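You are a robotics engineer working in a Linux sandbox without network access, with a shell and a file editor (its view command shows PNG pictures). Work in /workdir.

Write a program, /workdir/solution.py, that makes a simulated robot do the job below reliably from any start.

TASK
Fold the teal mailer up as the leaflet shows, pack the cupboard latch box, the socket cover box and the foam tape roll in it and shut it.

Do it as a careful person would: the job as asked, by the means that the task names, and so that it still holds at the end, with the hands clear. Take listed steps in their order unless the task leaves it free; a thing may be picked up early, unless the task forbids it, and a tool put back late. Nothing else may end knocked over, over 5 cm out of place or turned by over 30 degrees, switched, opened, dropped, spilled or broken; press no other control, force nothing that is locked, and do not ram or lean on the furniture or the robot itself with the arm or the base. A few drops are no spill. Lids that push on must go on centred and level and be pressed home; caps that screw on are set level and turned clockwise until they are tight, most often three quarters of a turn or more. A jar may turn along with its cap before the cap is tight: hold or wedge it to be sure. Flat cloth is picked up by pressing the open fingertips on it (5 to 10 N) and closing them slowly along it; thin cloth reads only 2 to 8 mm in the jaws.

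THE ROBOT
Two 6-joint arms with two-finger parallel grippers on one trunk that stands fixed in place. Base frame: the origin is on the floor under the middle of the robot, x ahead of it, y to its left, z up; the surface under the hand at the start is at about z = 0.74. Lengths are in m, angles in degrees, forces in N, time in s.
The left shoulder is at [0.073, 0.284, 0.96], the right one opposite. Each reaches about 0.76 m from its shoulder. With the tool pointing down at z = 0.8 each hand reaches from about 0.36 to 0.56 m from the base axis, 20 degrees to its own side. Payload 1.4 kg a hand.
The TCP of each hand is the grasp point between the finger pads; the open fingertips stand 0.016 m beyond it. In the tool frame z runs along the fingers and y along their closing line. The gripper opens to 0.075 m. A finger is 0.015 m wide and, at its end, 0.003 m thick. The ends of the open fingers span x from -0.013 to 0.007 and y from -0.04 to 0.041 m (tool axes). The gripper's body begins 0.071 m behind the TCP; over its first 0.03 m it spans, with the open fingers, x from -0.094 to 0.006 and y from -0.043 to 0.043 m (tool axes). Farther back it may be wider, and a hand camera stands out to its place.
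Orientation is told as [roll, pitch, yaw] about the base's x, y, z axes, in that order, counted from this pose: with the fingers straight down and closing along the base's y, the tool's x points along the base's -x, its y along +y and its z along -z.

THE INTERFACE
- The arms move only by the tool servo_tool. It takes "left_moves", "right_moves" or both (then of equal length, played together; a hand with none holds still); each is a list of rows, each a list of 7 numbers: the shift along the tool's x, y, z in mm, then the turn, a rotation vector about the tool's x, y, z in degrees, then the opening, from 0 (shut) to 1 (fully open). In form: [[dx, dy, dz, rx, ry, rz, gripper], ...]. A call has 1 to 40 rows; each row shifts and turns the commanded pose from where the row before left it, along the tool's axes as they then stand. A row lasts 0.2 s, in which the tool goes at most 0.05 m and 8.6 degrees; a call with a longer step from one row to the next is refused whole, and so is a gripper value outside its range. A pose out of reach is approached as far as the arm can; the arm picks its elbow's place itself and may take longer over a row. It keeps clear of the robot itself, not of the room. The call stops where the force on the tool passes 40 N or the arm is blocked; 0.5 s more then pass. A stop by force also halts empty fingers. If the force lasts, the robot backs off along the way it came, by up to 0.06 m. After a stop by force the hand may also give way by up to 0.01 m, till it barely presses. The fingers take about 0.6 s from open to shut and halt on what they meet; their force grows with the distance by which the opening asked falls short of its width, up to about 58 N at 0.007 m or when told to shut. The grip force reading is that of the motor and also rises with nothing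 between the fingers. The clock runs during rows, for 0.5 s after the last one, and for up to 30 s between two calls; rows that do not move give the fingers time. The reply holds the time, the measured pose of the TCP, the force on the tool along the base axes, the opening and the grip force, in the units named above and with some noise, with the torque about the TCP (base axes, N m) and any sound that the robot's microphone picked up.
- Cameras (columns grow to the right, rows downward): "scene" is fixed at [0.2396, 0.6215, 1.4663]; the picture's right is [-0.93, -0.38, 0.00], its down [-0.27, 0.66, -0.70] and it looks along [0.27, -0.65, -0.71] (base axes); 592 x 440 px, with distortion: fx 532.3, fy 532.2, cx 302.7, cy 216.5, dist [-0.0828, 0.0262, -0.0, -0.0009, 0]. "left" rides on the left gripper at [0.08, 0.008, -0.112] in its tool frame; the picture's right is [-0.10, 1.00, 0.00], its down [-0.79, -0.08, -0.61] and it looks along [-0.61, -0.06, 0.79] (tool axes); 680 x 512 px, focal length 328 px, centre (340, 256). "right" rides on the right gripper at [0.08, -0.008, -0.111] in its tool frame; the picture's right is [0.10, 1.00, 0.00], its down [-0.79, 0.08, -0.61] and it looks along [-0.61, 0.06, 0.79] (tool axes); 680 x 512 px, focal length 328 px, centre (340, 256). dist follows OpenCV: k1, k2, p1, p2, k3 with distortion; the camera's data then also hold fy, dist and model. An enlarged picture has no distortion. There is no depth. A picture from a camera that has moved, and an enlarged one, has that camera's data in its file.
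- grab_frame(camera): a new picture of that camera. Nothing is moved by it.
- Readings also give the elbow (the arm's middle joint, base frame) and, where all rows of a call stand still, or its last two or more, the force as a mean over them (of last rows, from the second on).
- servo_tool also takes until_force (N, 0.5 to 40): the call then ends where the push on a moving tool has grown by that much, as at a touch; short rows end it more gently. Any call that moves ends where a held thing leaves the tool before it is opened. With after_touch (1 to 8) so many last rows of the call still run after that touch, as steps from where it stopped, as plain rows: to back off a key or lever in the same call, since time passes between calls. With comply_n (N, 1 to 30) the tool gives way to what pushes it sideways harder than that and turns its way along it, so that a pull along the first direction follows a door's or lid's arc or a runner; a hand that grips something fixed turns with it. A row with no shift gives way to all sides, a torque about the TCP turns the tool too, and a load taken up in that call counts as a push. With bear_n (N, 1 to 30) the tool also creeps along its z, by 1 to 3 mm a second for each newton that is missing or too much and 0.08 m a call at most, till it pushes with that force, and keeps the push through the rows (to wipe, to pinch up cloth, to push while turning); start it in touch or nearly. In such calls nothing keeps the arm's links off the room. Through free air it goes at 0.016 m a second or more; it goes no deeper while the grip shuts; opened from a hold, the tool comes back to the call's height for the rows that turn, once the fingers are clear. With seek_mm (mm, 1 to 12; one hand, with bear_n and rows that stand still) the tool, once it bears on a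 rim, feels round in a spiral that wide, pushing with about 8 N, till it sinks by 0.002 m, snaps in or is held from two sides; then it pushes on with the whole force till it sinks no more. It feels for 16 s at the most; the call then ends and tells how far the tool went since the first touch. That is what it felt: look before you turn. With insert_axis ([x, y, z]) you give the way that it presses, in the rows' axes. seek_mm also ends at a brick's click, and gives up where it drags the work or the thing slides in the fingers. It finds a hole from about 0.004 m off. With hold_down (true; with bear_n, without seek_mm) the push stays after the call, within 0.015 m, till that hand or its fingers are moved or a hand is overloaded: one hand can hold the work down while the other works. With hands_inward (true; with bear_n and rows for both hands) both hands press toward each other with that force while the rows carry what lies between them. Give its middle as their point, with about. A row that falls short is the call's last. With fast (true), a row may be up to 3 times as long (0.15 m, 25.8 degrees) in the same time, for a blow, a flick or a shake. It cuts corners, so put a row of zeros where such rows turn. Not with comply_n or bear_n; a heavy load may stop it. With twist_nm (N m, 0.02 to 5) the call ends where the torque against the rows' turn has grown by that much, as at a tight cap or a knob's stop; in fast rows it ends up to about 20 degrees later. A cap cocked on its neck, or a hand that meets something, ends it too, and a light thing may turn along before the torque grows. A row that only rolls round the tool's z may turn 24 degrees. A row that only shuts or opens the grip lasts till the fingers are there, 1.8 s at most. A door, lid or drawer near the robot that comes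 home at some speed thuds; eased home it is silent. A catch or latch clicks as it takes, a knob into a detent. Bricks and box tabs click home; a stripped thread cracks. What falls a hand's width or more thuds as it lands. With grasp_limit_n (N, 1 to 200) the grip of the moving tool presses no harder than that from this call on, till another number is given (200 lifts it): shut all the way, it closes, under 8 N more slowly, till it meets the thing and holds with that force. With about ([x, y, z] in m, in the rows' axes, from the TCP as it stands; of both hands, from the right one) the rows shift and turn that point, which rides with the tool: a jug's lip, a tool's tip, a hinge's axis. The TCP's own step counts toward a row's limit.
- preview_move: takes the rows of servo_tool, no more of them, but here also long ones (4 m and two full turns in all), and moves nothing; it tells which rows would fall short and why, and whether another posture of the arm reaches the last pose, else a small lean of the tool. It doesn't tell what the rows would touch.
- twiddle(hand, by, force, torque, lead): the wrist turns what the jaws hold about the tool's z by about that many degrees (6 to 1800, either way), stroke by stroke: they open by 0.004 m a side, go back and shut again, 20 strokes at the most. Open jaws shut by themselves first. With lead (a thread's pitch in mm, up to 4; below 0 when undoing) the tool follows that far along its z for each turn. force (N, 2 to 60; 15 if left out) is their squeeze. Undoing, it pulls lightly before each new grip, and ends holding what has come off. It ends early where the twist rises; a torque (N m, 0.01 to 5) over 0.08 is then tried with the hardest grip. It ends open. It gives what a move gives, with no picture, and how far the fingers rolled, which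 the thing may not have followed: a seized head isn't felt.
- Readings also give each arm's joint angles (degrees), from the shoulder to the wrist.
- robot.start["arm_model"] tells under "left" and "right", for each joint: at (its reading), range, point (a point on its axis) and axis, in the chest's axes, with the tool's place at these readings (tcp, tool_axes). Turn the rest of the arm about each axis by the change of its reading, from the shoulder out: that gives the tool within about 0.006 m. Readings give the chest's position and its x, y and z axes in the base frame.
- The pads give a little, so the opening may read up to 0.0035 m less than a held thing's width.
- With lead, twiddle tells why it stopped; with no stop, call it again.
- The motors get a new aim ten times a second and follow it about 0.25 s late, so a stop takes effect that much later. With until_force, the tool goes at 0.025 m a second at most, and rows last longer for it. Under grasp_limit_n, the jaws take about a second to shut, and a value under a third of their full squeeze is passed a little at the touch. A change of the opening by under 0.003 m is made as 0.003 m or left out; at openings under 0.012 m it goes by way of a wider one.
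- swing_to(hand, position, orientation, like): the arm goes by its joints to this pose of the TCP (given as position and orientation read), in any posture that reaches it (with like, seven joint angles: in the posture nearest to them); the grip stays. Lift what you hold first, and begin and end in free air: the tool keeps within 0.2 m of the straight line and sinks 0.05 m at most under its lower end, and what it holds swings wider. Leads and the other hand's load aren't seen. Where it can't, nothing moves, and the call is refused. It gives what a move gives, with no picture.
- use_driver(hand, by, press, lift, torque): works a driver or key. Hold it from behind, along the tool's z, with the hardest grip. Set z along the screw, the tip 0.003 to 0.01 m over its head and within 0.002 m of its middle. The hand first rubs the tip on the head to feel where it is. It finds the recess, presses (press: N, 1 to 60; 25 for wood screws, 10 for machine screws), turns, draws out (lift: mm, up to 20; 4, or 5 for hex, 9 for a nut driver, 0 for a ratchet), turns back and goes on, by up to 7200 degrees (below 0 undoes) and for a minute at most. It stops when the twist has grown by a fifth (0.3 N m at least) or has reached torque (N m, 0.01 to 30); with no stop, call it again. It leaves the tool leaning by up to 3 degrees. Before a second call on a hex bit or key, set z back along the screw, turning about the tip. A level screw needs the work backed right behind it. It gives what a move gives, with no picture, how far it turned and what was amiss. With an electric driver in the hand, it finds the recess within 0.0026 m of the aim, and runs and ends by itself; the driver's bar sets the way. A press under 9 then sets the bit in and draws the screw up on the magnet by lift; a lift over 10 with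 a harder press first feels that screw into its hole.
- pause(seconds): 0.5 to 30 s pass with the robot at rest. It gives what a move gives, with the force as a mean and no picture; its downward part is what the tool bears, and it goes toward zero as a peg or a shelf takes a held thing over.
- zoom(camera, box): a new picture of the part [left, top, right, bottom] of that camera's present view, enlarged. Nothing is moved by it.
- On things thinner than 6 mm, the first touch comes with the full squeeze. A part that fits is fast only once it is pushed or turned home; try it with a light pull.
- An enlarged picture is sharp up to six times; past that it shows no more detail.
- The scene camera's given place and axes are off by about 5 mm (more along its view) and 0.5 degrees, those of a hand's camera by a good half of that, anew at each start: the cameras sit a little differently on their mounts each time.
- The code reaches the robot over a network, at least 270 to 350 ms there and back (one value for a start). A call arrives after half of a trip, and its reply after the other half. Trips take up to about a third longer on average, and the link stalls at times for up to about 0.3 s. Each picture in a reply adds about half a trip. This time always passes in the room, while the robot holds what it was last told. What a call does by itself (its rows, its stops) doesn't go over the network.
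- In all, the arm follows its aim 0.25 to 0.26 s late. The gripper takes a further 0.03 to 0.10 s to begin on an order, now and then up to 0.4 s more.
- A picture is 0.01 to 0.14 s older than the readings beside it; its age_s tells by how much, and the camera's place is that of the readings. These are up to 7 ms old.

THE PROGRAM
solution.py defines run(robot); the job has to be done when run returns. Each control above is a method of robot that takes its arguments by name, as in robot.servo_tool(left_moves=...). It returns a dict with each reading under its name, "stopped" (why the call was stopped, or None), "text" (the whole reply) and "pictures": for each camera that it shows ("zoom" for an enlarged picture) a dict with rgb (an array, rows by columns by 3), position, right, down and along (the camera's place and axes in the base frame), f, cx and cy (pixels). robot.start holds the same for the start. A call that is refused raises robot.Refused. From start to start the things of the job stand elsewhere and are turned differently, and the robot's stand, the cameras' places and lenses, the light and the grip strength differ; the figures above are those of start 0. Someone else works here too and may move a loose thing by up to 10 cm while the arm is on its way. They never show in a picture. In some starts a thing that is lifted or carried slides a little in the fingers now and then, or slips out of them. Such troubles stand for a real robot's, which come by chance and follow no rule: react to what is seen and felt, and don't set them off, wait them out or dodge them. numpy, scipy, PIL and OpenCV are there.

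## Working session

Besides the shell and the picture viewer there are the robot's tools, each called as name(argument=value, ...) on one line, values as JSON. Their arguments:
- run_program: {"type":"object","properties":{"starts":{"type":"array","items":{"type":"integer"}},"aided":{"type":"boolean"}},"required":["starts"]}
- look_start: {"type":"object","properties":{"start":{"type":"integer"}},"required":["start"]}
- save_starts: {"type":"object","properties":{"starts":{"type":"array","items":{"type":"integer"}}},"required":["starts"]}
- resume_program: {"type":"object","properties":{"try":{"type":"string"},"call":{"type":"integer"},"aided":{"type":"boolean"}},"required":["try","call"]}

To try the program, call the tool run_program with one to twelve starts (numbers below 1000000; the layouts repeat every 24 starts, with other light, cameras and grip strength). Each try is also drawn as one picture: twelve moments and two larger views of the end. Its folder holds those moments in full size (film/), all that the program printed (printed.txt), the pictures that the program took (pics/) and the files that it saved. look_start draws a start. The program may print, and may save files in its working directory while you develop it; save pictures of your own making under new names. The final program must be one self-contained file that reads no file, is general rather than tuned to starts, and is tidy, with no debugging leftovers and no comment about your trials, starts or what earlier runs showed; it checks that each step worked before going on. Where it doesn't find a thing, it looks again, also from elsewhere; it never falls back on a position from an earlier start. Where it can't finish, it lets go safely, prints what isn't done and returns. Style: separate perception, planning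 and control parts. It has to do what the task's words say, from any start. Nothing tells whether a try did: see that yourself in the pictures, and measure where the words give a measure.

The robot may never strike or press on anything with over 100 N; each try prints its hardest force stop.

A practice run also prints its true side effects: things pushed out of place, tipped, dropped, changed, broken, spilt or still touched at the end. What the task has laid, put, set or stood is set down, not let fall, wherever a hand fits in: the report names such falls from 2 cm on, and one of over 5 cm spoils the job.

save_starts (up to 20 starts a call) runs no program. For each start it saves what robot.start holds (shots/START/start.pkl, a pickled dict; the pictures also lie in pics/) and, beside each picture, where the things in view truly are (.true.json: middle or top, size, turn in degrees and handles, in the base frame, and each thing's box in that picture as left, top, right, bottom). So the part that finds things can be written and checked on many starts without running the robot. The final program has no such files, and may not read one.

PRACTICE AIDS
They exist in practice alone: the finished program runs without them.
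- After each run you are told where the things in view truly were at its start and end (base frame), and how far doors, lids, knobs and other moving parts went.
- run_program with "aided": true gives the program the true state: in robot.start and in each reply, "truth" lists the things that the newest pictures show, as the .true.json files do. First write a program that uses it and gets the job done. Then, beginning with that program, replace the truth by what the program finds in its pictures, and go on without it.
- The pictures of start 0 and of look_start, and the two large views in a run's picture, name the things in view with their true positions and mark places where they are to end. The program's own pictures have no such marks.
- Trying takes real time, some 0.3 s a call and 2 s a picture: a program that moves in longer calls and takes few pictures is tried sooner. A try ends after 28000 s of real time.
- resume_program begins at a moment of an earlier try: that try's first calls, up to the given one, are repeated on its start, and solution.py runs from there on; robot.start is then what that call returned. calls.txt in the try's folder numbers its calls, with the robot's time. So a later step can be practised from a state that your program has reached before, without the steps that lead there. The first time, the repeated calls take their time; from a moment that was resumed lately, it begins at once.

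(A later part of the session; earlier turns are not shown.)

```bash
cd /workdir; ls; ls src dev runs; wc -l src/*.py dev/*.py
```

```text
__pycache__
dev
pics
runs
shots
solution.py
src
start0
dev:
a.png
b.png
build.py
build.sh
cal.py
calfit.py
calib_fit.pkl
common.py
e1.py
e2.py
exp1.py
exp2.py
exp3.py
exp4.py
harness.py
lib0.py
lib1.py
m.py
mkcal.py
mock.py
model0.py
ortho.py
ortho_raw.png
p.sh
parts.py
pnp.py
selfcol.pkl
survey.py
survey0.png
survey1.png
survey2.png
survey2.py
survey3.png
t.py

runs:
002_start1
004_start0
005_start0
006_start0
007_start10
008_start10
009_start10
009_start23
010_start10
010_start23
011_start10
011_start21
011_start23
012_start10
012_start21
012_start23
013_start10
013_start21
013_start23
014_start10
015_start10
016_start10
017_start10
018_start10
019_start10
020_start10

src:
ctl.py
geo.py
model.py
plan.py
   91 src/ctl.py
  126 src/geo.py
   55 src/model.py
  135 src/plan.py
   11 dev/build.py
    2 dev/cal.py
   40 dev/calfit.py
    7 dev/common.py
   33 dev/e1.py
   13 dev/e2.py
   38 dev/exp1.py
   36 dev/exp2.py
   25 dev/exp3.py
   14 dev/exp4.py
   80 dev/harness.py
  132 dev/lib0.py
   40 dev/lib1.py
   18 dev/m.py
   26 dev/mkcal.py
   75 dev/mock.py
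   52 dev/model0.py
   28 dev/ortho.py
   19 dev/parts.py
   68 dev/pnp.py
   20 dev/survey.py
   20 dev/survey2.py
   17 dev/t.py
 1221 total
```

```bash
cd /workdir; cat src/geo.py src/model.py
```

```text
import cv2
import numpy as np
from scipy.optimize import least_squares
from scipy.spatial.transform import Rotation

# ======================================================================= geometry
# Lengths are in mm and angles in degrees; poses are 4x4 matrices.

HANDS = ("left", "right")
TABLE_Z = 740.0
FINGERS_DOWN = np.diag([-1.0, 1.0, -1.0])


def unit(v):
    v = np.asarray(v, float)
    return v / np.linalg.norm(v)


def wrap(angle):
    return (angle + 180.0) % 360.0 - 180.0


def turn(axis, angle):
    """Rotation matrix about an axis, given as a vector or as "x", "y" or "z"."""
    axis = np.eye(3)["xyz".index(axis)] if isinstance(axis, str) else unit(axis)
    return cv2.Rodrigues(axis * np.radians(angle))[0]


def pose(rotation=None, position=(0, 0, 0)):
    out = np.eye(4)
    if rotation is not None:
        out[:3, :3] = rotation
    out[:3, 3] = position
    return out


def about(point, axis, angle):
    """Rigid motion that turns about the line through a point."""
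    rotation = turn(axis, angle)
    return pose(rotation, np.asarray(point, float) - rotation @ point)


def inverse(frame):
    return pose(frame[:3, :3].T, -frame[:3, :3].T @ frame[:3, 3])


def apply(frame, points):
    return np.asarray(points, float) @ frame[:3, :3].T + frame[:3, 3]


def shifted(frame, shift):
    return pose(frame[:3, :3], frame[:3, 3] + shift)


def rotation_vector(rotation):
    return np.degrees(Rotation.from_matrix(rotation).as_rotvec())


def twist(six):
    """Pose from a shift and a rotation vector."""
    return pose(cv2.Rodrigues(np.radians(np.array(six[3:6], float)))[0], six[:3])


def on_table(x, y, yaw):
    return pose(turn("z", yaw), (x, y, TABLE_Z))


def heading(frame):
    return np.degrees(np.arctan2(frame[1, 0], frame[0, 0]))


def between(a, b, share):
    step = rotation_vector(a[:3, :3].T @ b[:3, :3]) * share
    return pose(a[:3, :3] @ twist([0, 0, 0, *step])[:3, :3], a[:3, 3] + share * (b[:3, 3] - a[:3, 3]))


def gap(a, b):
    """Distance and angle between two poses."""
    return np.linalg.norm(b[:3, 3] - a[:3, 3]), np.linalg.norm(rotation_vector(a[:3, :3].T @ b[:3, :3]))


def orthonormal(columns):
    u, _, v = np.linalg.svd(np.array(columns, float).T)
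    return u @ v


class Kinematics:
    """One arm's six turning joints, from the model that the robot gives."""

    USED = [0, 1, 3, 4, 5, 6]

    def __init__(self, start, hand):
        model = start["arm_model"][hand]
        chest = pose(orthonormal(start["chest axes"]), 1000 * np.array(start["chest position"]))
        self.zero = np.array(model["at"])[self.USED]
        self.limits = np.array(model["range"])[self.USED]
        self.points = apply(chest, 1000 * np.array(model["point"])[self.USED])
        self.axes = np.array([chest[:3, :3] @ unit(a) for a in np.array(model["axis"])[self.USED]])
        self.tool = chest @ pose(orthonormal(model["tool_axes"]), 1000 * np.array(model["tcp"]))

    def chain(self, angles):
        """The tool's pose, and a point and the axis of each joint."""
        frame, points, axes = np.eye(4), [], []
        for point, axis, angle in zip(self.points, self.axes, np.radians(angles - self.zero)):
            points.append(frame[:3, :3] @ point + frame[:3, 3])
            axes.append(frame[:3, :3] @ axis)
            rotation = cv2.Rodrigues(axis * angle)[0]
            frame = frame @ pose(rotation, point - rotation @ point)
        return frame @ self.tool, np.array(points), np.array(axes)

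    def forward(self, angles):
        return self.chain(angles)[0]

    def solve(self, goal, guess):
        """Joint angles for a tool pose, and by how many mm they miss it."""
        angles, weight = np.array(guess, float), np.array([1, 1, 1, 200, 200, 200.0])
        for _ in range(40):
            tool, points, axes = self.chain(angles)
            error = np.r_[goal[:3, 3] - tool[:3, 3], cv2.Rodrigues(goal[:3, :3] @ tool[:3, :3].T)[0].ravel()] * weight
            if np.linalg.norm(error) < 0.05:
                break
            jacobian = np.vstack([np.cross(axes, tool[:3, 3] - points).T, axes.T]) * weight[:, None]
            step = np.degrees(np.linalg.solve(jacobian.T @ jacobian + 10 * np.eye(6), jacobian.T @ error))
            angles = np.clip(angles + step * min(1, 25 / np.abs(step).max()), *self.limits.T)
        return angles, np.linalg.norm(error)


# ======================================================================= the mailer
# Its frame: origin on the table under the middle of the base, X toward the lid, Y to the left.

CARD = 3.0
HALF_X = 54.0       # hinges of the front and back walls
HALF_Y = 93.3       # hinges of the outer side walls
WALL = 73.0         # height of the walls
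LID = 104.6
FLAP = 66.4
STRIP_END = 244.0   # free edge of an inner wall on the flat blank
SIDES = {"left": 1, "right": -1}


def mirrored(half):
    return half + [(x, -y) for x, y in half[::-1]]


def cut_panels():
    """name: (parent, a point on the hinge, direction away from it, outline) on the flat blank."""
    notch = [(-126.5 + 11 * np.sin(a), 11 * np.cos(a)) for a in np.radians([60, 30, 0])]
    panels = {
        "base": (None, (0, 0), (1, 0), mirrored([(-54, 90.3), (-53, 93.3), (53, 93.3), (54, 90.3)])),
        "front": ("base", (-54, 0), (-1, 0), [(-115.5, 0)] + mirrored(notch + [(-126.5, 90.3), (-54, 90.3)])),
        "back": ("base", (54, 0), (1, 0), mirrored([(54, 90.3), (127, 90.3)])),
        "lid": ("back", (127, 0), (1, 0), mirrored([(127, 82.2), (231.6, 82.2)])),
        "flap": ("lid", (231.6, 0), (1, 0),
                 mirrored([(231.6, 77.5), (276, 77.5), (284.4, 75.8), (291.5, 71), (296.3, 64), (298, 55.5)])),
    }
    ear = [(57.3, 90), (57.3, 136.8), (61.3, 140.8), (109.3, 140.8), (123.3, 116.5), (124.7, 90)]
    wing = [(129.3, 82.2), (132.7, 97), (140.7, 113.8), (155, 129.5), (174, 145.8), (202.7, 145.8), (224.7, 82.2)]
    for side, sign in SIDES.items():
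        for name, parent, hinge, outline in (
            ("front ear", "front", 90, [(-x, y) for x, y in ear]),
            ("back ear", "back", 90, ear),
            ("outer", "base", 93.3, [(-54, 93.3), (-55.5, 97), (-55.5, 166.3), (55.5, 166.3), (55.5, 97), (54, 93.3)]),
            ("top", f"{side} outer", 166.3, [(-51.3, 166.3), (-51.3, 173.2), (51.3, 173.2), (51.3, 166.3)]),
            ("inner", f"{side} top", 173.2, [(-51.3, 173.2), (-48.3, 243.8), (48.3, 243.8), (51.3, 173.2)]),
            ("wing", "lid", 82.2, wing),
        ):
            panels[f"{side} {name}"] = (parent, (0, sign * hinge), (0, sign), [(x, sign * y) for x, y in outline])
    return panels


PANELS = cut_panels()


def panel_frames(folds):
    """For each panel, the motion that takes it from the flat blank to where the folds put it."""
    frames = {"base": np.eye(4)}
    for name, (parent, hinge, away, _) in PANELS.items():
        if parent:
            frames[name] = frames[parent] @ about((*hinge, CARD / 2), (away[1], -away[0], 0), folds.get(name, 0.0))
    return frames
```

```bash
cd /workdir; cat src/plan.py src/ctl.py
```

```text
# ======================================================================= planning

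OPEN = 75.0         # full opening of a gripper
TIP = 16.0          # the fingertips stand this far beyond the TCP
FRICTION_CENTRE = np.array([57.0, 0.0])
FRICTION_RADIUS = 150.0
STAND_FRONT = 165.0  # the robot's own stand reaches nearly this far forward


def lean(yaw=0.0, roll=0.0, pitch=0.0):
    """Fingers down and turned by yaw; then roll > 0 points them toward +Y, pitch > 0 toward +X."""
    return turn("y", -pitch) @ turn("x", roll) @ turn("z", yaw) @ FINGERS_DOWN


def fingertip(point, rotation, across=0.0):
    """Tool pose that puts the fingertips (or the one that far across the closing line) at a point."""
    return pose(rotation, np.asarray(point, float) - rotation @ [0, across, TIP])


def posture_for(arm, goal):
    """Joint angles that reach a pose well within the limits and clear of the stand, or None."""
    kinematics = arm.kinematics
    out = goal[:2, 3] - 150 * goal[:2, 2] - kinematics.points[0, :2]
    guess = np.array([-np.degrees(np.arctan2(out[1], out[0])), 30, 90, 55, 90, 0])
    seen = kinematics.forward(guess)[:3, :3].T @ goal[:3, 0]
    guess[5] = np.clip(-np.degrees(np.arctan2(seen[1], seen[0])), -110, 110)
    angles, miss = kinematics.solve(goal, guess)
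    slack = np.minimum(angles - arm.offsets - kinematics.limits[:, 0], kinematics.limits[:, 1] - angles + arm.offsets)
    corners = apply(goal, [(95, 0, -111), (6, 45, -90), (6, -45, -90), (-94, 45, -90), (-94, -45, -90), (-44, 0, -190)])
    if miss > 0.5 or slack.min() < 3 or not 25 < angles[2] < 155 or corners[:, 0].min() < STAND_FRONT:
        return None
    return angles


def blank_distance_map():
    mask = np.full((900, 900), 255, np.uint8)
    for panel in PANELS.values():
        cv2.fillPoly(mask, [np.int32(np.array(panel[3]) + 450)], 0)
    return cv2.distanceTransform(mask, cv2.DIST_L2, 3)


BLANK_DISTANCE = blank_distance_map()


def spin(vectors, degrees):
    """Plane vectors as complex numbers, turned."""
    return vectors * np.exp(1j * np.radians(degrees))


def blank_clearance(centres, yaws, obstacles):
    """Least distance of obstacle points from the flat blank, for many places of it (complex numbers)."""
    local = spin(obstacles - centres[..., None], -yaws[..., None])
    columns, rows = (np.clip(part + 450, 0, 899).astype(int) for part in (local.real, local.imag))
    return BLANK_DISTANCE[rows, columns].min(-1)


def push_menu():
    """Pushes on the blank's edges: point, inward normal, and the pole and angle of the turn that follows."""
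    spots = [(-126.5 + 1j * y, 1) for y in (30, 60, 82)] + [(298 + 1j * y, -1) for y in (5, 42)]
    spots += [(x + 1j * y, -1j) for x, y in ((-90, 141), (85, 141), (2, 244), (188, 146), (260, 77.5))]
    spots += [(s * x + 1j * y, -s) for s in (1, -1) for x, y in ((51, 190), (49, 226))]
    spots += [(np.conj(point), np.conj(normal)) for point, normal in spots]
    centre, menu = complex(*FRICTION_CENTRE), []
    for point, normal in spots:
        for slant in (-18, 0, 18):
            force = spin(normal, slant)
            rate = (np.conj(point - centre) * force).imag / FRICTION_RADIUS ** 2 + 1e-7
            pole = centre + 1j * force / rate
            for length in (20, 40, 65, 95, 130, 170, 220):
                if length < 100 or abs(rate) > 0.003:
                    menu.append((point, normal, pole, np.degrees(np.sign(rate) * length / abs(point - pole))))
    point, normal, pole, angle = np.array(menu).T
    return point, normal, pole, angle.real


PUSHES = push_menu()


def push_poses(hand, arm, place, index):
    """Tool poses for one push of the menu, from above the run-up to its end; None if out of reach."""
    point, normal, pole, angle = (column[index] for column in PUSHES)
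    stages = [place @ about((pole.real, pole.imag, 0), "z", a) for a in np.linspace(0, angle, 7)]
    facing = np.degrees(np.angle(normal)) + 180
    for slant in (0, 45, -45, 90, -90):
        rotation = lean(facing + slant)
        poses = [stage @ fingertip((p.real, p.imag, z), rotation)
                 for stage, p, z in [(stages[0], point - 22 * normal, 40), (stages[0], point - 22 * normal, 0)]
                 + [(stage, point - 4 * normal, 0) for stage in stages]]
        if all(posture_for(arm, poses[k]) is not None for k in (-1, 0, 5)):
            return poses
    return None


def plan_push(arms, place, cost_of, table_edge, obstacles):
    """First push (hand, tool poses, expected place) of a short series that lowers cost_of(centres, yaws) the most."""
    point, normal, pole, angle = PUSHES
    shoulders = {hand: complex(*arm.kinematics.points[0, :2]) for hand, arm in arms.items()}

    def expand(centres, yaws):
        centres, yaws = centres[:, None], yaws[:, None]
        poles, usable, price = centres + spin(pole, yaws), dict.fromkeys(shoulders, True), 0.0
        for share in (0.0, 0.5, 1.0):
            now, yaw = poles + spin(centres - poles, share * angle), yaws + share * angle
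            finger = now + spin(point, yaw)
            way = 1j * np.sign(angle) * (finger - poles) / np.abs(finger - poles)
            for hand, shoulder in shoulders.items():
                out = finger - shoulder
                # a fingertip that slides straight away from its shoulder digs into the table
                usable[hand] &= (np.abs(np.abs(out) - 355) < 115) & ((way * np.conj(out)).real < 0.8 * np.abs(out))
                usable[hand] &= (finger.real > max(215, table_edge + 25)) & (finger.imag * SIDES[hand] > -130)
            if share:
                price += np.maximum(0, 25 - blank_clearance(now, yaw, obstacles)) * 2
                price += np.maximum(0, max(table_edge + 55, 300) - (now + spin(complex(*FRICTION_CENTRE), yaw)).real) * 3
        price += 8 + np.where(usable["left"] | usable["right"], 0, 1e4)
        return now, yaw, price, usable

    centres, yaws, paid, usable = (part[0] if isinstance(part, np.ndarray) else part for part in
                                   expand(np.array([complex(*place[:2, 3])]), np.array([heading(place)])))
    first = np.arange(len(paid))
    best = paid + cost_of(centres, yaws)
    for _ in range(3):
        keep = np.argsort(paid + cost_of(centres, yaws))
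        keep = keep[np.sort(np.unique(np.round(centres[keep] / 12) + 1e3 * np.round(yaws[keep] / 6), return_index=True)[1])][:90]
        centres, yaws, price, _ = expand(centres[keep], yaws[keep])
        paid, first = (paid[keep, None] + price).ravel(), np.repeat(first[keep], len(angle))
        centres, yaws = centres.ravel(), yaws.ravel()
        np.minimum.at(best, first, paid + cost_of(centres, yaws))
    for index in np.argsort(best)[:40]:
        for hand in sorted(arms, key=lambda hand: abs(complex(*apply(place, (point[index].real, point[index].imag, 0))[:2]) - shoulders[hand])):
            poses = push_poses(hand, arms[hand], place, index) if usable[hand][0, index] else None
            if poses:
                return hand, poses, place @ about((pole[index].real, pole[index].imag, 0), "z", angle[index])
    return None


# ======================================================================= control


class Arm:
    """What is known of one arm. 'Read' poses are the motors', the others are corrected."""

    def __init__(self, start, hand):
        self.hand = hand
        self.kinematics = Kinematics(start, hand)
        self.offsets = np.zeros(6)
        self.mount = np.eye(4)
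        self.opening = OPEN
        self.update(start)
        self.resync()

    def update(self, reply):
        rotation = Rotation.from_euler("xyz", reply[f"{self.hand}_orientation"], degrees=True).as_matrix()
        self.read = pose(rotation @ FINGERS_DOWN, 1000 * np.array(reply[f"{self.hand}_position"]))
        guess = np.array(reply[f"{self.hand}_joint angles"])[Kinematics.USED]
        self.angles = self.kinematics.solve(self.read, guess)[0]
        self.width = 1000 * reply[f"{self.hand}_width"]
        self.force = np.array(reply[f"{self.hand}_wrist_force"])

    @property
    def tool(self):
        return self.kinematics.forward(self.angles + self.offsets)

    def resync(self):
        """Take the place where the arm has got to as its command."""
        self.command, self.aim, self.posture = self.read, self.tool, self.angles

    def row_to(self, goal):
        """The servo row that takes the command on to a corrected pose."""
        angles, miss = self.kinematics.solve(goal, self.posture + self.offsets)
        if miss > 8: raise RuntimeError(f'IK short {self.hand} {miss:.0f} {angles.round()} at {goal[:3,3].round()}')
        self.posture, self.aim = angles - self.offsets, goal
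        command = self.kinematics.forward(self.posture)
        step, self.command = inverse(self.command) @ command, command
        return [*map(float, step[:3, 3]), *map(float, rotation_vector(step[:3, :3])), float(self.opening / OPEN)]


class Rig:
    """Both arms, moved along paths of corrected poses."""

    def __init__(self, robot):
        self.robot = robot
        self.arms = {hand: Arm(robot.start, hand) for hand in HANDS}
        self.reply = robot.start

    def __getitem__(self, hand):
        return self.arms[hand]

    def take(self, reply):
        self.reply = reply
        for arm in self.arms.values():
            arm.update(reply)

    def move(self, paths, step=35.0, rest=0, **options):
        """Play waypoints (hand: poses) together; step is the most mm per row. True if not stopped."""
        paths = {hand: [path] if isinstance(path, np.ndarray) else list(path) for hand, path in paths.items()}
        rows = {hand: [] for hand in paths}
        for index in range(max(map(len, paths.values()))):
            legs = {hand: (self[hand].aim, path[min(index, len(path) - 1)]) for hand, path in paths.items()}
            count = int(max(np.ceil(max(1, gap(*leg)[0] / step, gap(*leg)[1] / 7.5)) for leg in legs.values()))
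            for hand, leg in legs.items():
                rows[hand] += [self[hand].row_to(between(*leg, (k + 1) / count)) for k in range(count)]
        for hand in rows:
            rows[hand] += [[0.0] * 6 + rows[hand][-1][6:]] * rest
        for first in range(0, len(next(iter(rows.values()))), 40):
            self.take(self.robot.servo_tool(**{f"{hand}_moves": part[first:first + 40] for hand, part in rows.items()}, **options))
            if self.reply["stopped"]:
                print('STOPPED', self.reply["stopped"])
                for hand in rows:
                    self[hand].resync()
                return False
        return True

    def grip(self, hand, opening, **options):
        self[hand].opening = opening
        self.take(self.robot.servo_tool(**{f"{hand}_moves": [[0.0] * 6 + [opening / OPEN]]}, **options))

    def travel(self, goals):
        """Swing by the joints to poses (hand: pose) in free air."""
        ends = {hand: posture_for(self[hand], goal) for hand, goal in goals.items()}
        if any(angles is None for angles in ends.values()): raise RuntimeError(f'travel: out of reach {[(h,g[:3,3].round()) for h,g in goals.items() if ends[h] is None]}')
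        starts = {hand: self[hand].posture + self[hand].offsets for hand in goals}
        count = int(max(np.abs(ends[hand] - starts[hand]).max() for hand in goals) / 6) + 1
        return self.move({hand: [self[hand].kinematics.forward(angles) for angles in
                                 np.linspace(starts[hand], ends[hand], count + 1)[1:]] for hand in goals}, step=45)
```

```bash
cd /workdir; cat dev/harness.py dev/common.py dev/e1.py dev/build.py dev/m.py
```

```text
# ---- dev harness
import pickle, base64, json
np.set_printoptions(linewidth=200, suppress=True, precision=1)
MOCK = globals().get('MOCK', False); DEV = []
class Proxy:
    def __init__(self, robot, n=0, start=None): self._r = robot; self.n = n; self.start = start or robot.start; self.Refused = robot.Refused
    def __getattr__(self, k):
        f = getattr(self._r, k)
        def g(**a):
            r = f(**a); self.n += 1
            extra = [l for l in r.get('text', '').split('\n') if l and not l.startswith(('left', 'right', 'chest', 'time'))] if k == 'servo_tool' else []
            extra = [l for l in extra if not l.startswith('stops so far')]
            if extra: print('     ~', r.get('time'), ' | '.join(extra)[:300])
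            return r
        return g
NAMES = {'front wall':'front','back wall':'back','lid':'lid','tuck flap':'flap'}
def short(n):
    n = n.replace('teal mailer ', '')
    return NAMES.get(n, n.replace(' wall top', ' top').replace(' wall', '').replace(' lid wing', ' wing'))
def abbr(n): return n if ' ' not in n else ''.join(w[0] for w in n.split()).upper()
class Dev:
    def __init__(self, robot):
        DEV.append(self)
        if CKPT:
            cks = pickle.loads(base64.b64decode(CKPT)); ck = min(cks, key=lambda c: abs(c['time'] - robot.start['time']) + np.abs(np.array(c['lp']) - robot.start['left_position']).sum())
            self.__dict__.update(ck['dev']); self.robot = Proxy(robot, ck['n'])
            self.rig = Rig.__new__(Rig); self.rig.robot = self.robot; self.rig.arms = {}
            for h in HANDS:
                a = Arm.__new__(Arm); a.__dict__.update(ck['arms'][h]); k = Kinematics.__new__(Kinematics); k.__dict__.update(a.kinematics); a.kinematics = k; self.rig.arms[h] = a
            self.rig.take(robot.start)
        else:
            self.robot = Proxy(robot); self.rig = Rig(self.robot); self.folds = {}; self.things = {}
            self.st = min(CAL, key=lambda s: np.abs(np.array(CAL[s]['key']) - robot.start['left_position']).sum())
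            for h in HANDS: self.rig[h].offsets = np.array(CAL[self.st]['off'][h]); self.rig[h].resync()
            self.M = None; self.show(robot.start)
    def checkpoint(self, name):
        d = {k: v for k, v in self.__dict__.items() if k not in ('robot', 'rig')}
        arms = {h: dict(a.__dict__, kinematics=a.kinematics.__dict__) for h, a in self.rig.arms.items()}
        self.rig.take(self.robot.pause(seconds=0.5))
        pickle.dump(dict(dev=d, arms=arms, n=self.robot.n, time=self.rig.reply['time'], lp=self.rig.reply['left_position']), open(f'ck_{name}.pkl', 'wb')); print('CHECKPOINT', name, self.robot.n)
    def truth(self, label='', cam='scene', zoom=True, M=None, **folds):
        self.folds.update({k.replace('_', ' '): v for k, v in folds.items()})
        if MOCK:
            if M is not None: self.M = M
            return SNAP(self, label)
        if cam == 'scene' and zoom:
            c = self.scene; q = np.array([c['right'], c['down'], c['along']]) @ (apply(self.M, [20, 0, 50]) / 1000 - c['position'])
            u, v = q[:2] / q[2] * c['f'] + [c['cx'], c['cy']]; w = 0.27 / q[2] * c['f']
            r = self.robot.zoom(camera='scene', box=[int(max(0, u - w)), int(max(0, v - w * .75)), int(min(591, u + w)), int(min(439, v + w * .75))])
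        else: r = self.robot.grab_frame(camera=cam)
        return self.show(r, label)
    def show(self, r, label=''):
        if 'scene' in r.get('pictures', {}): self.scene = {k: v for k, v in r['pictures']['scene'].items() if k != 'rgb'}
        T = {t['name']: t for t in r.get('truth', [])}; self.things.update(T)
        now = {short(n): t['now'] for n, t in T.items() if 'now' in t}; self.folds.update(now)
        m = T.get('teal mailer')
        if m:
            yaw = m['yaw'] + 90; ax = [np.degrees(np.arctan2(t['axis'][1], t['axis'][0])) + d for n, d in (('left outer wall', 0), ('right outer wall', 180), ('front wall', -90), ('back wall', 90)) for t in [T.get('teal mailer ' + n)] if t]
            yaw += np.sum([wrap(a - yaw) for a in ax if abs(wrap(a - yaw)) < 2]) / (1 + len(ax))
            self.M = on_table(m['centre'][0] * 1000, m['centre'][1] * 1000, wrap(yaw))
        print(f'  [{label}]', *((self.M[:2, 3].round(), round(heading(self.M), 1), f"tilt {m['tilt']}" if m['tilt'] else '') if m else ()), ' '.join(f'{abbr(n)}={a:.0f}' for n, a in sorted(now.items()) if abs(a) > 0.7))
        return T
    def move(self, left=None, right=None, g=None, say=False, **k):
        P = {h: [self.M @ p for p in ([path] if isinstance(path, np.ndarray) else path)] for h, path in (('left', left), ('right', right)) if path is not None}
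        for h in P:
            if g is not None: self.rig[h].opening = g
        ok = self.rig.move(P, **k)
        for h in P:
            a = self.rig[h]; d, ang = gap(a.aim, a.tool)
            if (say or d > 32 or ang > 8) and not MOCK: self.say(h)
        return ok
    def say(self, h):
        a = self.rig[h]; I = inverse(self.M); p = apply(I @ a.aim, [0, 0, TIP]); q = apply(I @ a.tool, [0, 0, TIP])
        print(f"    t={self.rig.reply['time']} {h[0]} aim {p.round()} d {(q-p).round(1)} ang {gap(a.aim,a.tool)[1]:.1f} F {I[:3,:3]@a.force} w {a.width:.1f}")
def ori(yaw=0, rx=0, ry=0): return turn('y', ry) @ turn('x', rx) @ turn('z', yaw) @ FINGERS_DOWN
def tip(p, R, y=0.0, x=0.0): return pose(R, np.array(p, float) - R @ [x, y, TIP])

def need(ok, what):
    if not ok and not MOCK: raise SystemExit('FAILED: ' + what)
def arc(r, a0, a1, n=None):
    """points (u, z): u measured outward from the hinge"""
    n = n or max(2, int(abs(a1-a0)/8)+1)
    return [(r*np.cos(a), 1.5+r*np.sin(a)) for a in np.radians(np.linspace(a0, a1, n))]
HOME={'left':pose(ori(),[345,300,930]),'right':pose(ori(),[345,-300,930])}
def trav(d,**P): return d.rig.travel({h:d.M@p for h,p in P.items()})
def where(d,h,y=0): return apply(inverse(d.M)@d.rig[h].tool,[0,y,TIP])
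def run(robot):
    d=Dev(robot); rig=d.rig
    for h in HANDS: rig[h].opening=0
    rig.travel(HOME)
    obst=np.r_[730+1j*np.linspace(-250,200,16),[complex(*d.things[n]['centre'][:2])*1000+25*np.exp(1j*a) for n in ('cupboard latch box','socket cover box','foam tape roll') for a in range(6)]]
    cost=lambda c,y: np.maximum(0,np.abs(c.real-385)-25)+np.maximum(0,np.abs(c.imag+50)-35)+3*np.maximum(0,np.abs(wrap(y-100))-12)
    last=None
    for k in range(8):
        if cost(np.array(complex(*d.M[:2,3])),np.array(heading(d.M)))<10: break
        h,P,E=plan_push(rig.arms,d.M,cost,210,obst)
        if last and last!=h: rig.travel({last:HOME[last]})
        last=h
        rig.travel({h:shifted(P[0],[0,0,30])}); rig.move({h:[P[0],shifted(P[1],[0,0,10])]}); rig.move({h:[shifted(p,[0,0,-1]) for p in P[1:]]},step=10); d.say(h)
        rig.move({h:shifted(P[-1],[0,0,70])}); print(h,'expect',E[:2,3].round(),round(heading(E))); d.truth('push',M=E)
    rig.travel(HOME)
    d.checkpoint('placed')
    H=ori(-90,-15,25)
    trav(d,left=tip([20,20,80],H))
    d.move(left=[tip([20,20,15],H)],g=0)
    d.move(left=tip([20,20,-22],H),step=10,say=True)
    g=22; R=ori(-90,0,-25); F=lambda x,z,R=R: tip([x,20,z],R,y=-g/2); rig['right'].opening=g
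    trav(d,right=F(-138,60)); d.move(right=[F(-138,15)],g=g)
    d.move(right=[F(-136,-5),F(-106,-5)],step=6,say=True)
    d.move(right=F(-106,28),step=8,say=True); d.truth('lifted',front=25)
    d.move(right=F(-135,28),step=10); d.truth('released'); need(d.folds['front']>8,'lift')
    R2=ori(-90,0,-55)
    d.move(right=[F(-135,6,R2),F(-112,6,R2)],step=10); d.truth('under')
    a0=5
    for a in (40,60,80,95,105):
        d.move(right=[F(-54-u,z,R2) for u,z in arc(58,a0,a)],step=10,say=True); d.truth(f'arc {a}',front=a); a0=a
    d.move(right=F(-110,60,R2),step=10); d.truth('off')
    rig.take(d.robot.pause(seconds=20)); d.truth('later')
    d.checkpoint('front')
"""python3 dev/build.py exp.py [RUNPREFIX ckname]"""
import sys,glob,pickle,base64,py_compile
ck=''
if len(sys.argv)>2:
    cks=[]
    for f in sorted(glob.glob(f'runs/{sys.argv[2]}*/ck_{sys.argv[3]}.pkl')):
        c=pickle.load(open(f,'rb')); cks.append(c); print(f.split('/')[1],'call',c['n'])
    ck=base64.b64encode(pickle.dumps(cks)).decode()
cal=[l for l in open('dev/cal.py') if l.startswith('CAL')][0]
src=''.join(open(f).read() for f in ['src/geo.py','src/model.py','src/plan.py','src/ctl.py'])+cal+f'CKPT={ck!r}\n'+open('dev/harness.py').read()+open('dev/common.py').read()+open('dev/'+sys.argv[1]).read()
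open('solution.py','w').write(src); py_compile.compile('solution.py',doraise=True)
"""montage: python3 dev/m.py RUN cols scale name..."""
import sys,glob,os
from PIL import Image,ImageDraw
run=sys.argv[1]
run=sorted(glob.glob('runs/*'),key=lambda s:int(os.path.basename(s).split('_')[0]))[-1] if run=='-' else glob.glob(f'runs/{run}*')[0]
cols=int(sys.argv[2]); sc=float(sys.argv[3])
fs=[]
for n in sys.argv[4:]:
    if ':' in n:
        a,b=n.split(':'); al=sorted(glob.glob(f'{run}/pics/*.png'),key=lambda s:int(os.path.basename(s).split('_')[0])); fs+=al[int(a) if a else None:int(b) if b else None]
    elif n.isdigit(): fs+=sorted(glob.glob(f'{run}/pics/{int(n):03d}_*.png'))
    else: fs+=sorted(glob.glob(f'{run}/{n}'))
ims=[Image.open(f).convert('RGB') for f in fs]
w=int(max(i.width for i in ims)*sc); h=int(max(i.height for i in ims)*sc)
out=Image.new('RGB',(w*cols,h*((len(ims)+cols-1)//cols)))
for k,(f,i) in enumerate(zip(fs,ims)):
    i=i.resize((int(i.width*sc),int(i.height*sc)),Image.LANCZOS).point(lambda v:int(255*(v/255)**0.75)); ImageDraw.Draw(i).text((3,3),os.path.basename(f)[:-4],fill='yellow'); out.paste(i,(w*(k%cols),h*(k//cols)))
out.save('dev/a.png'); print(run,len(fs))
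```

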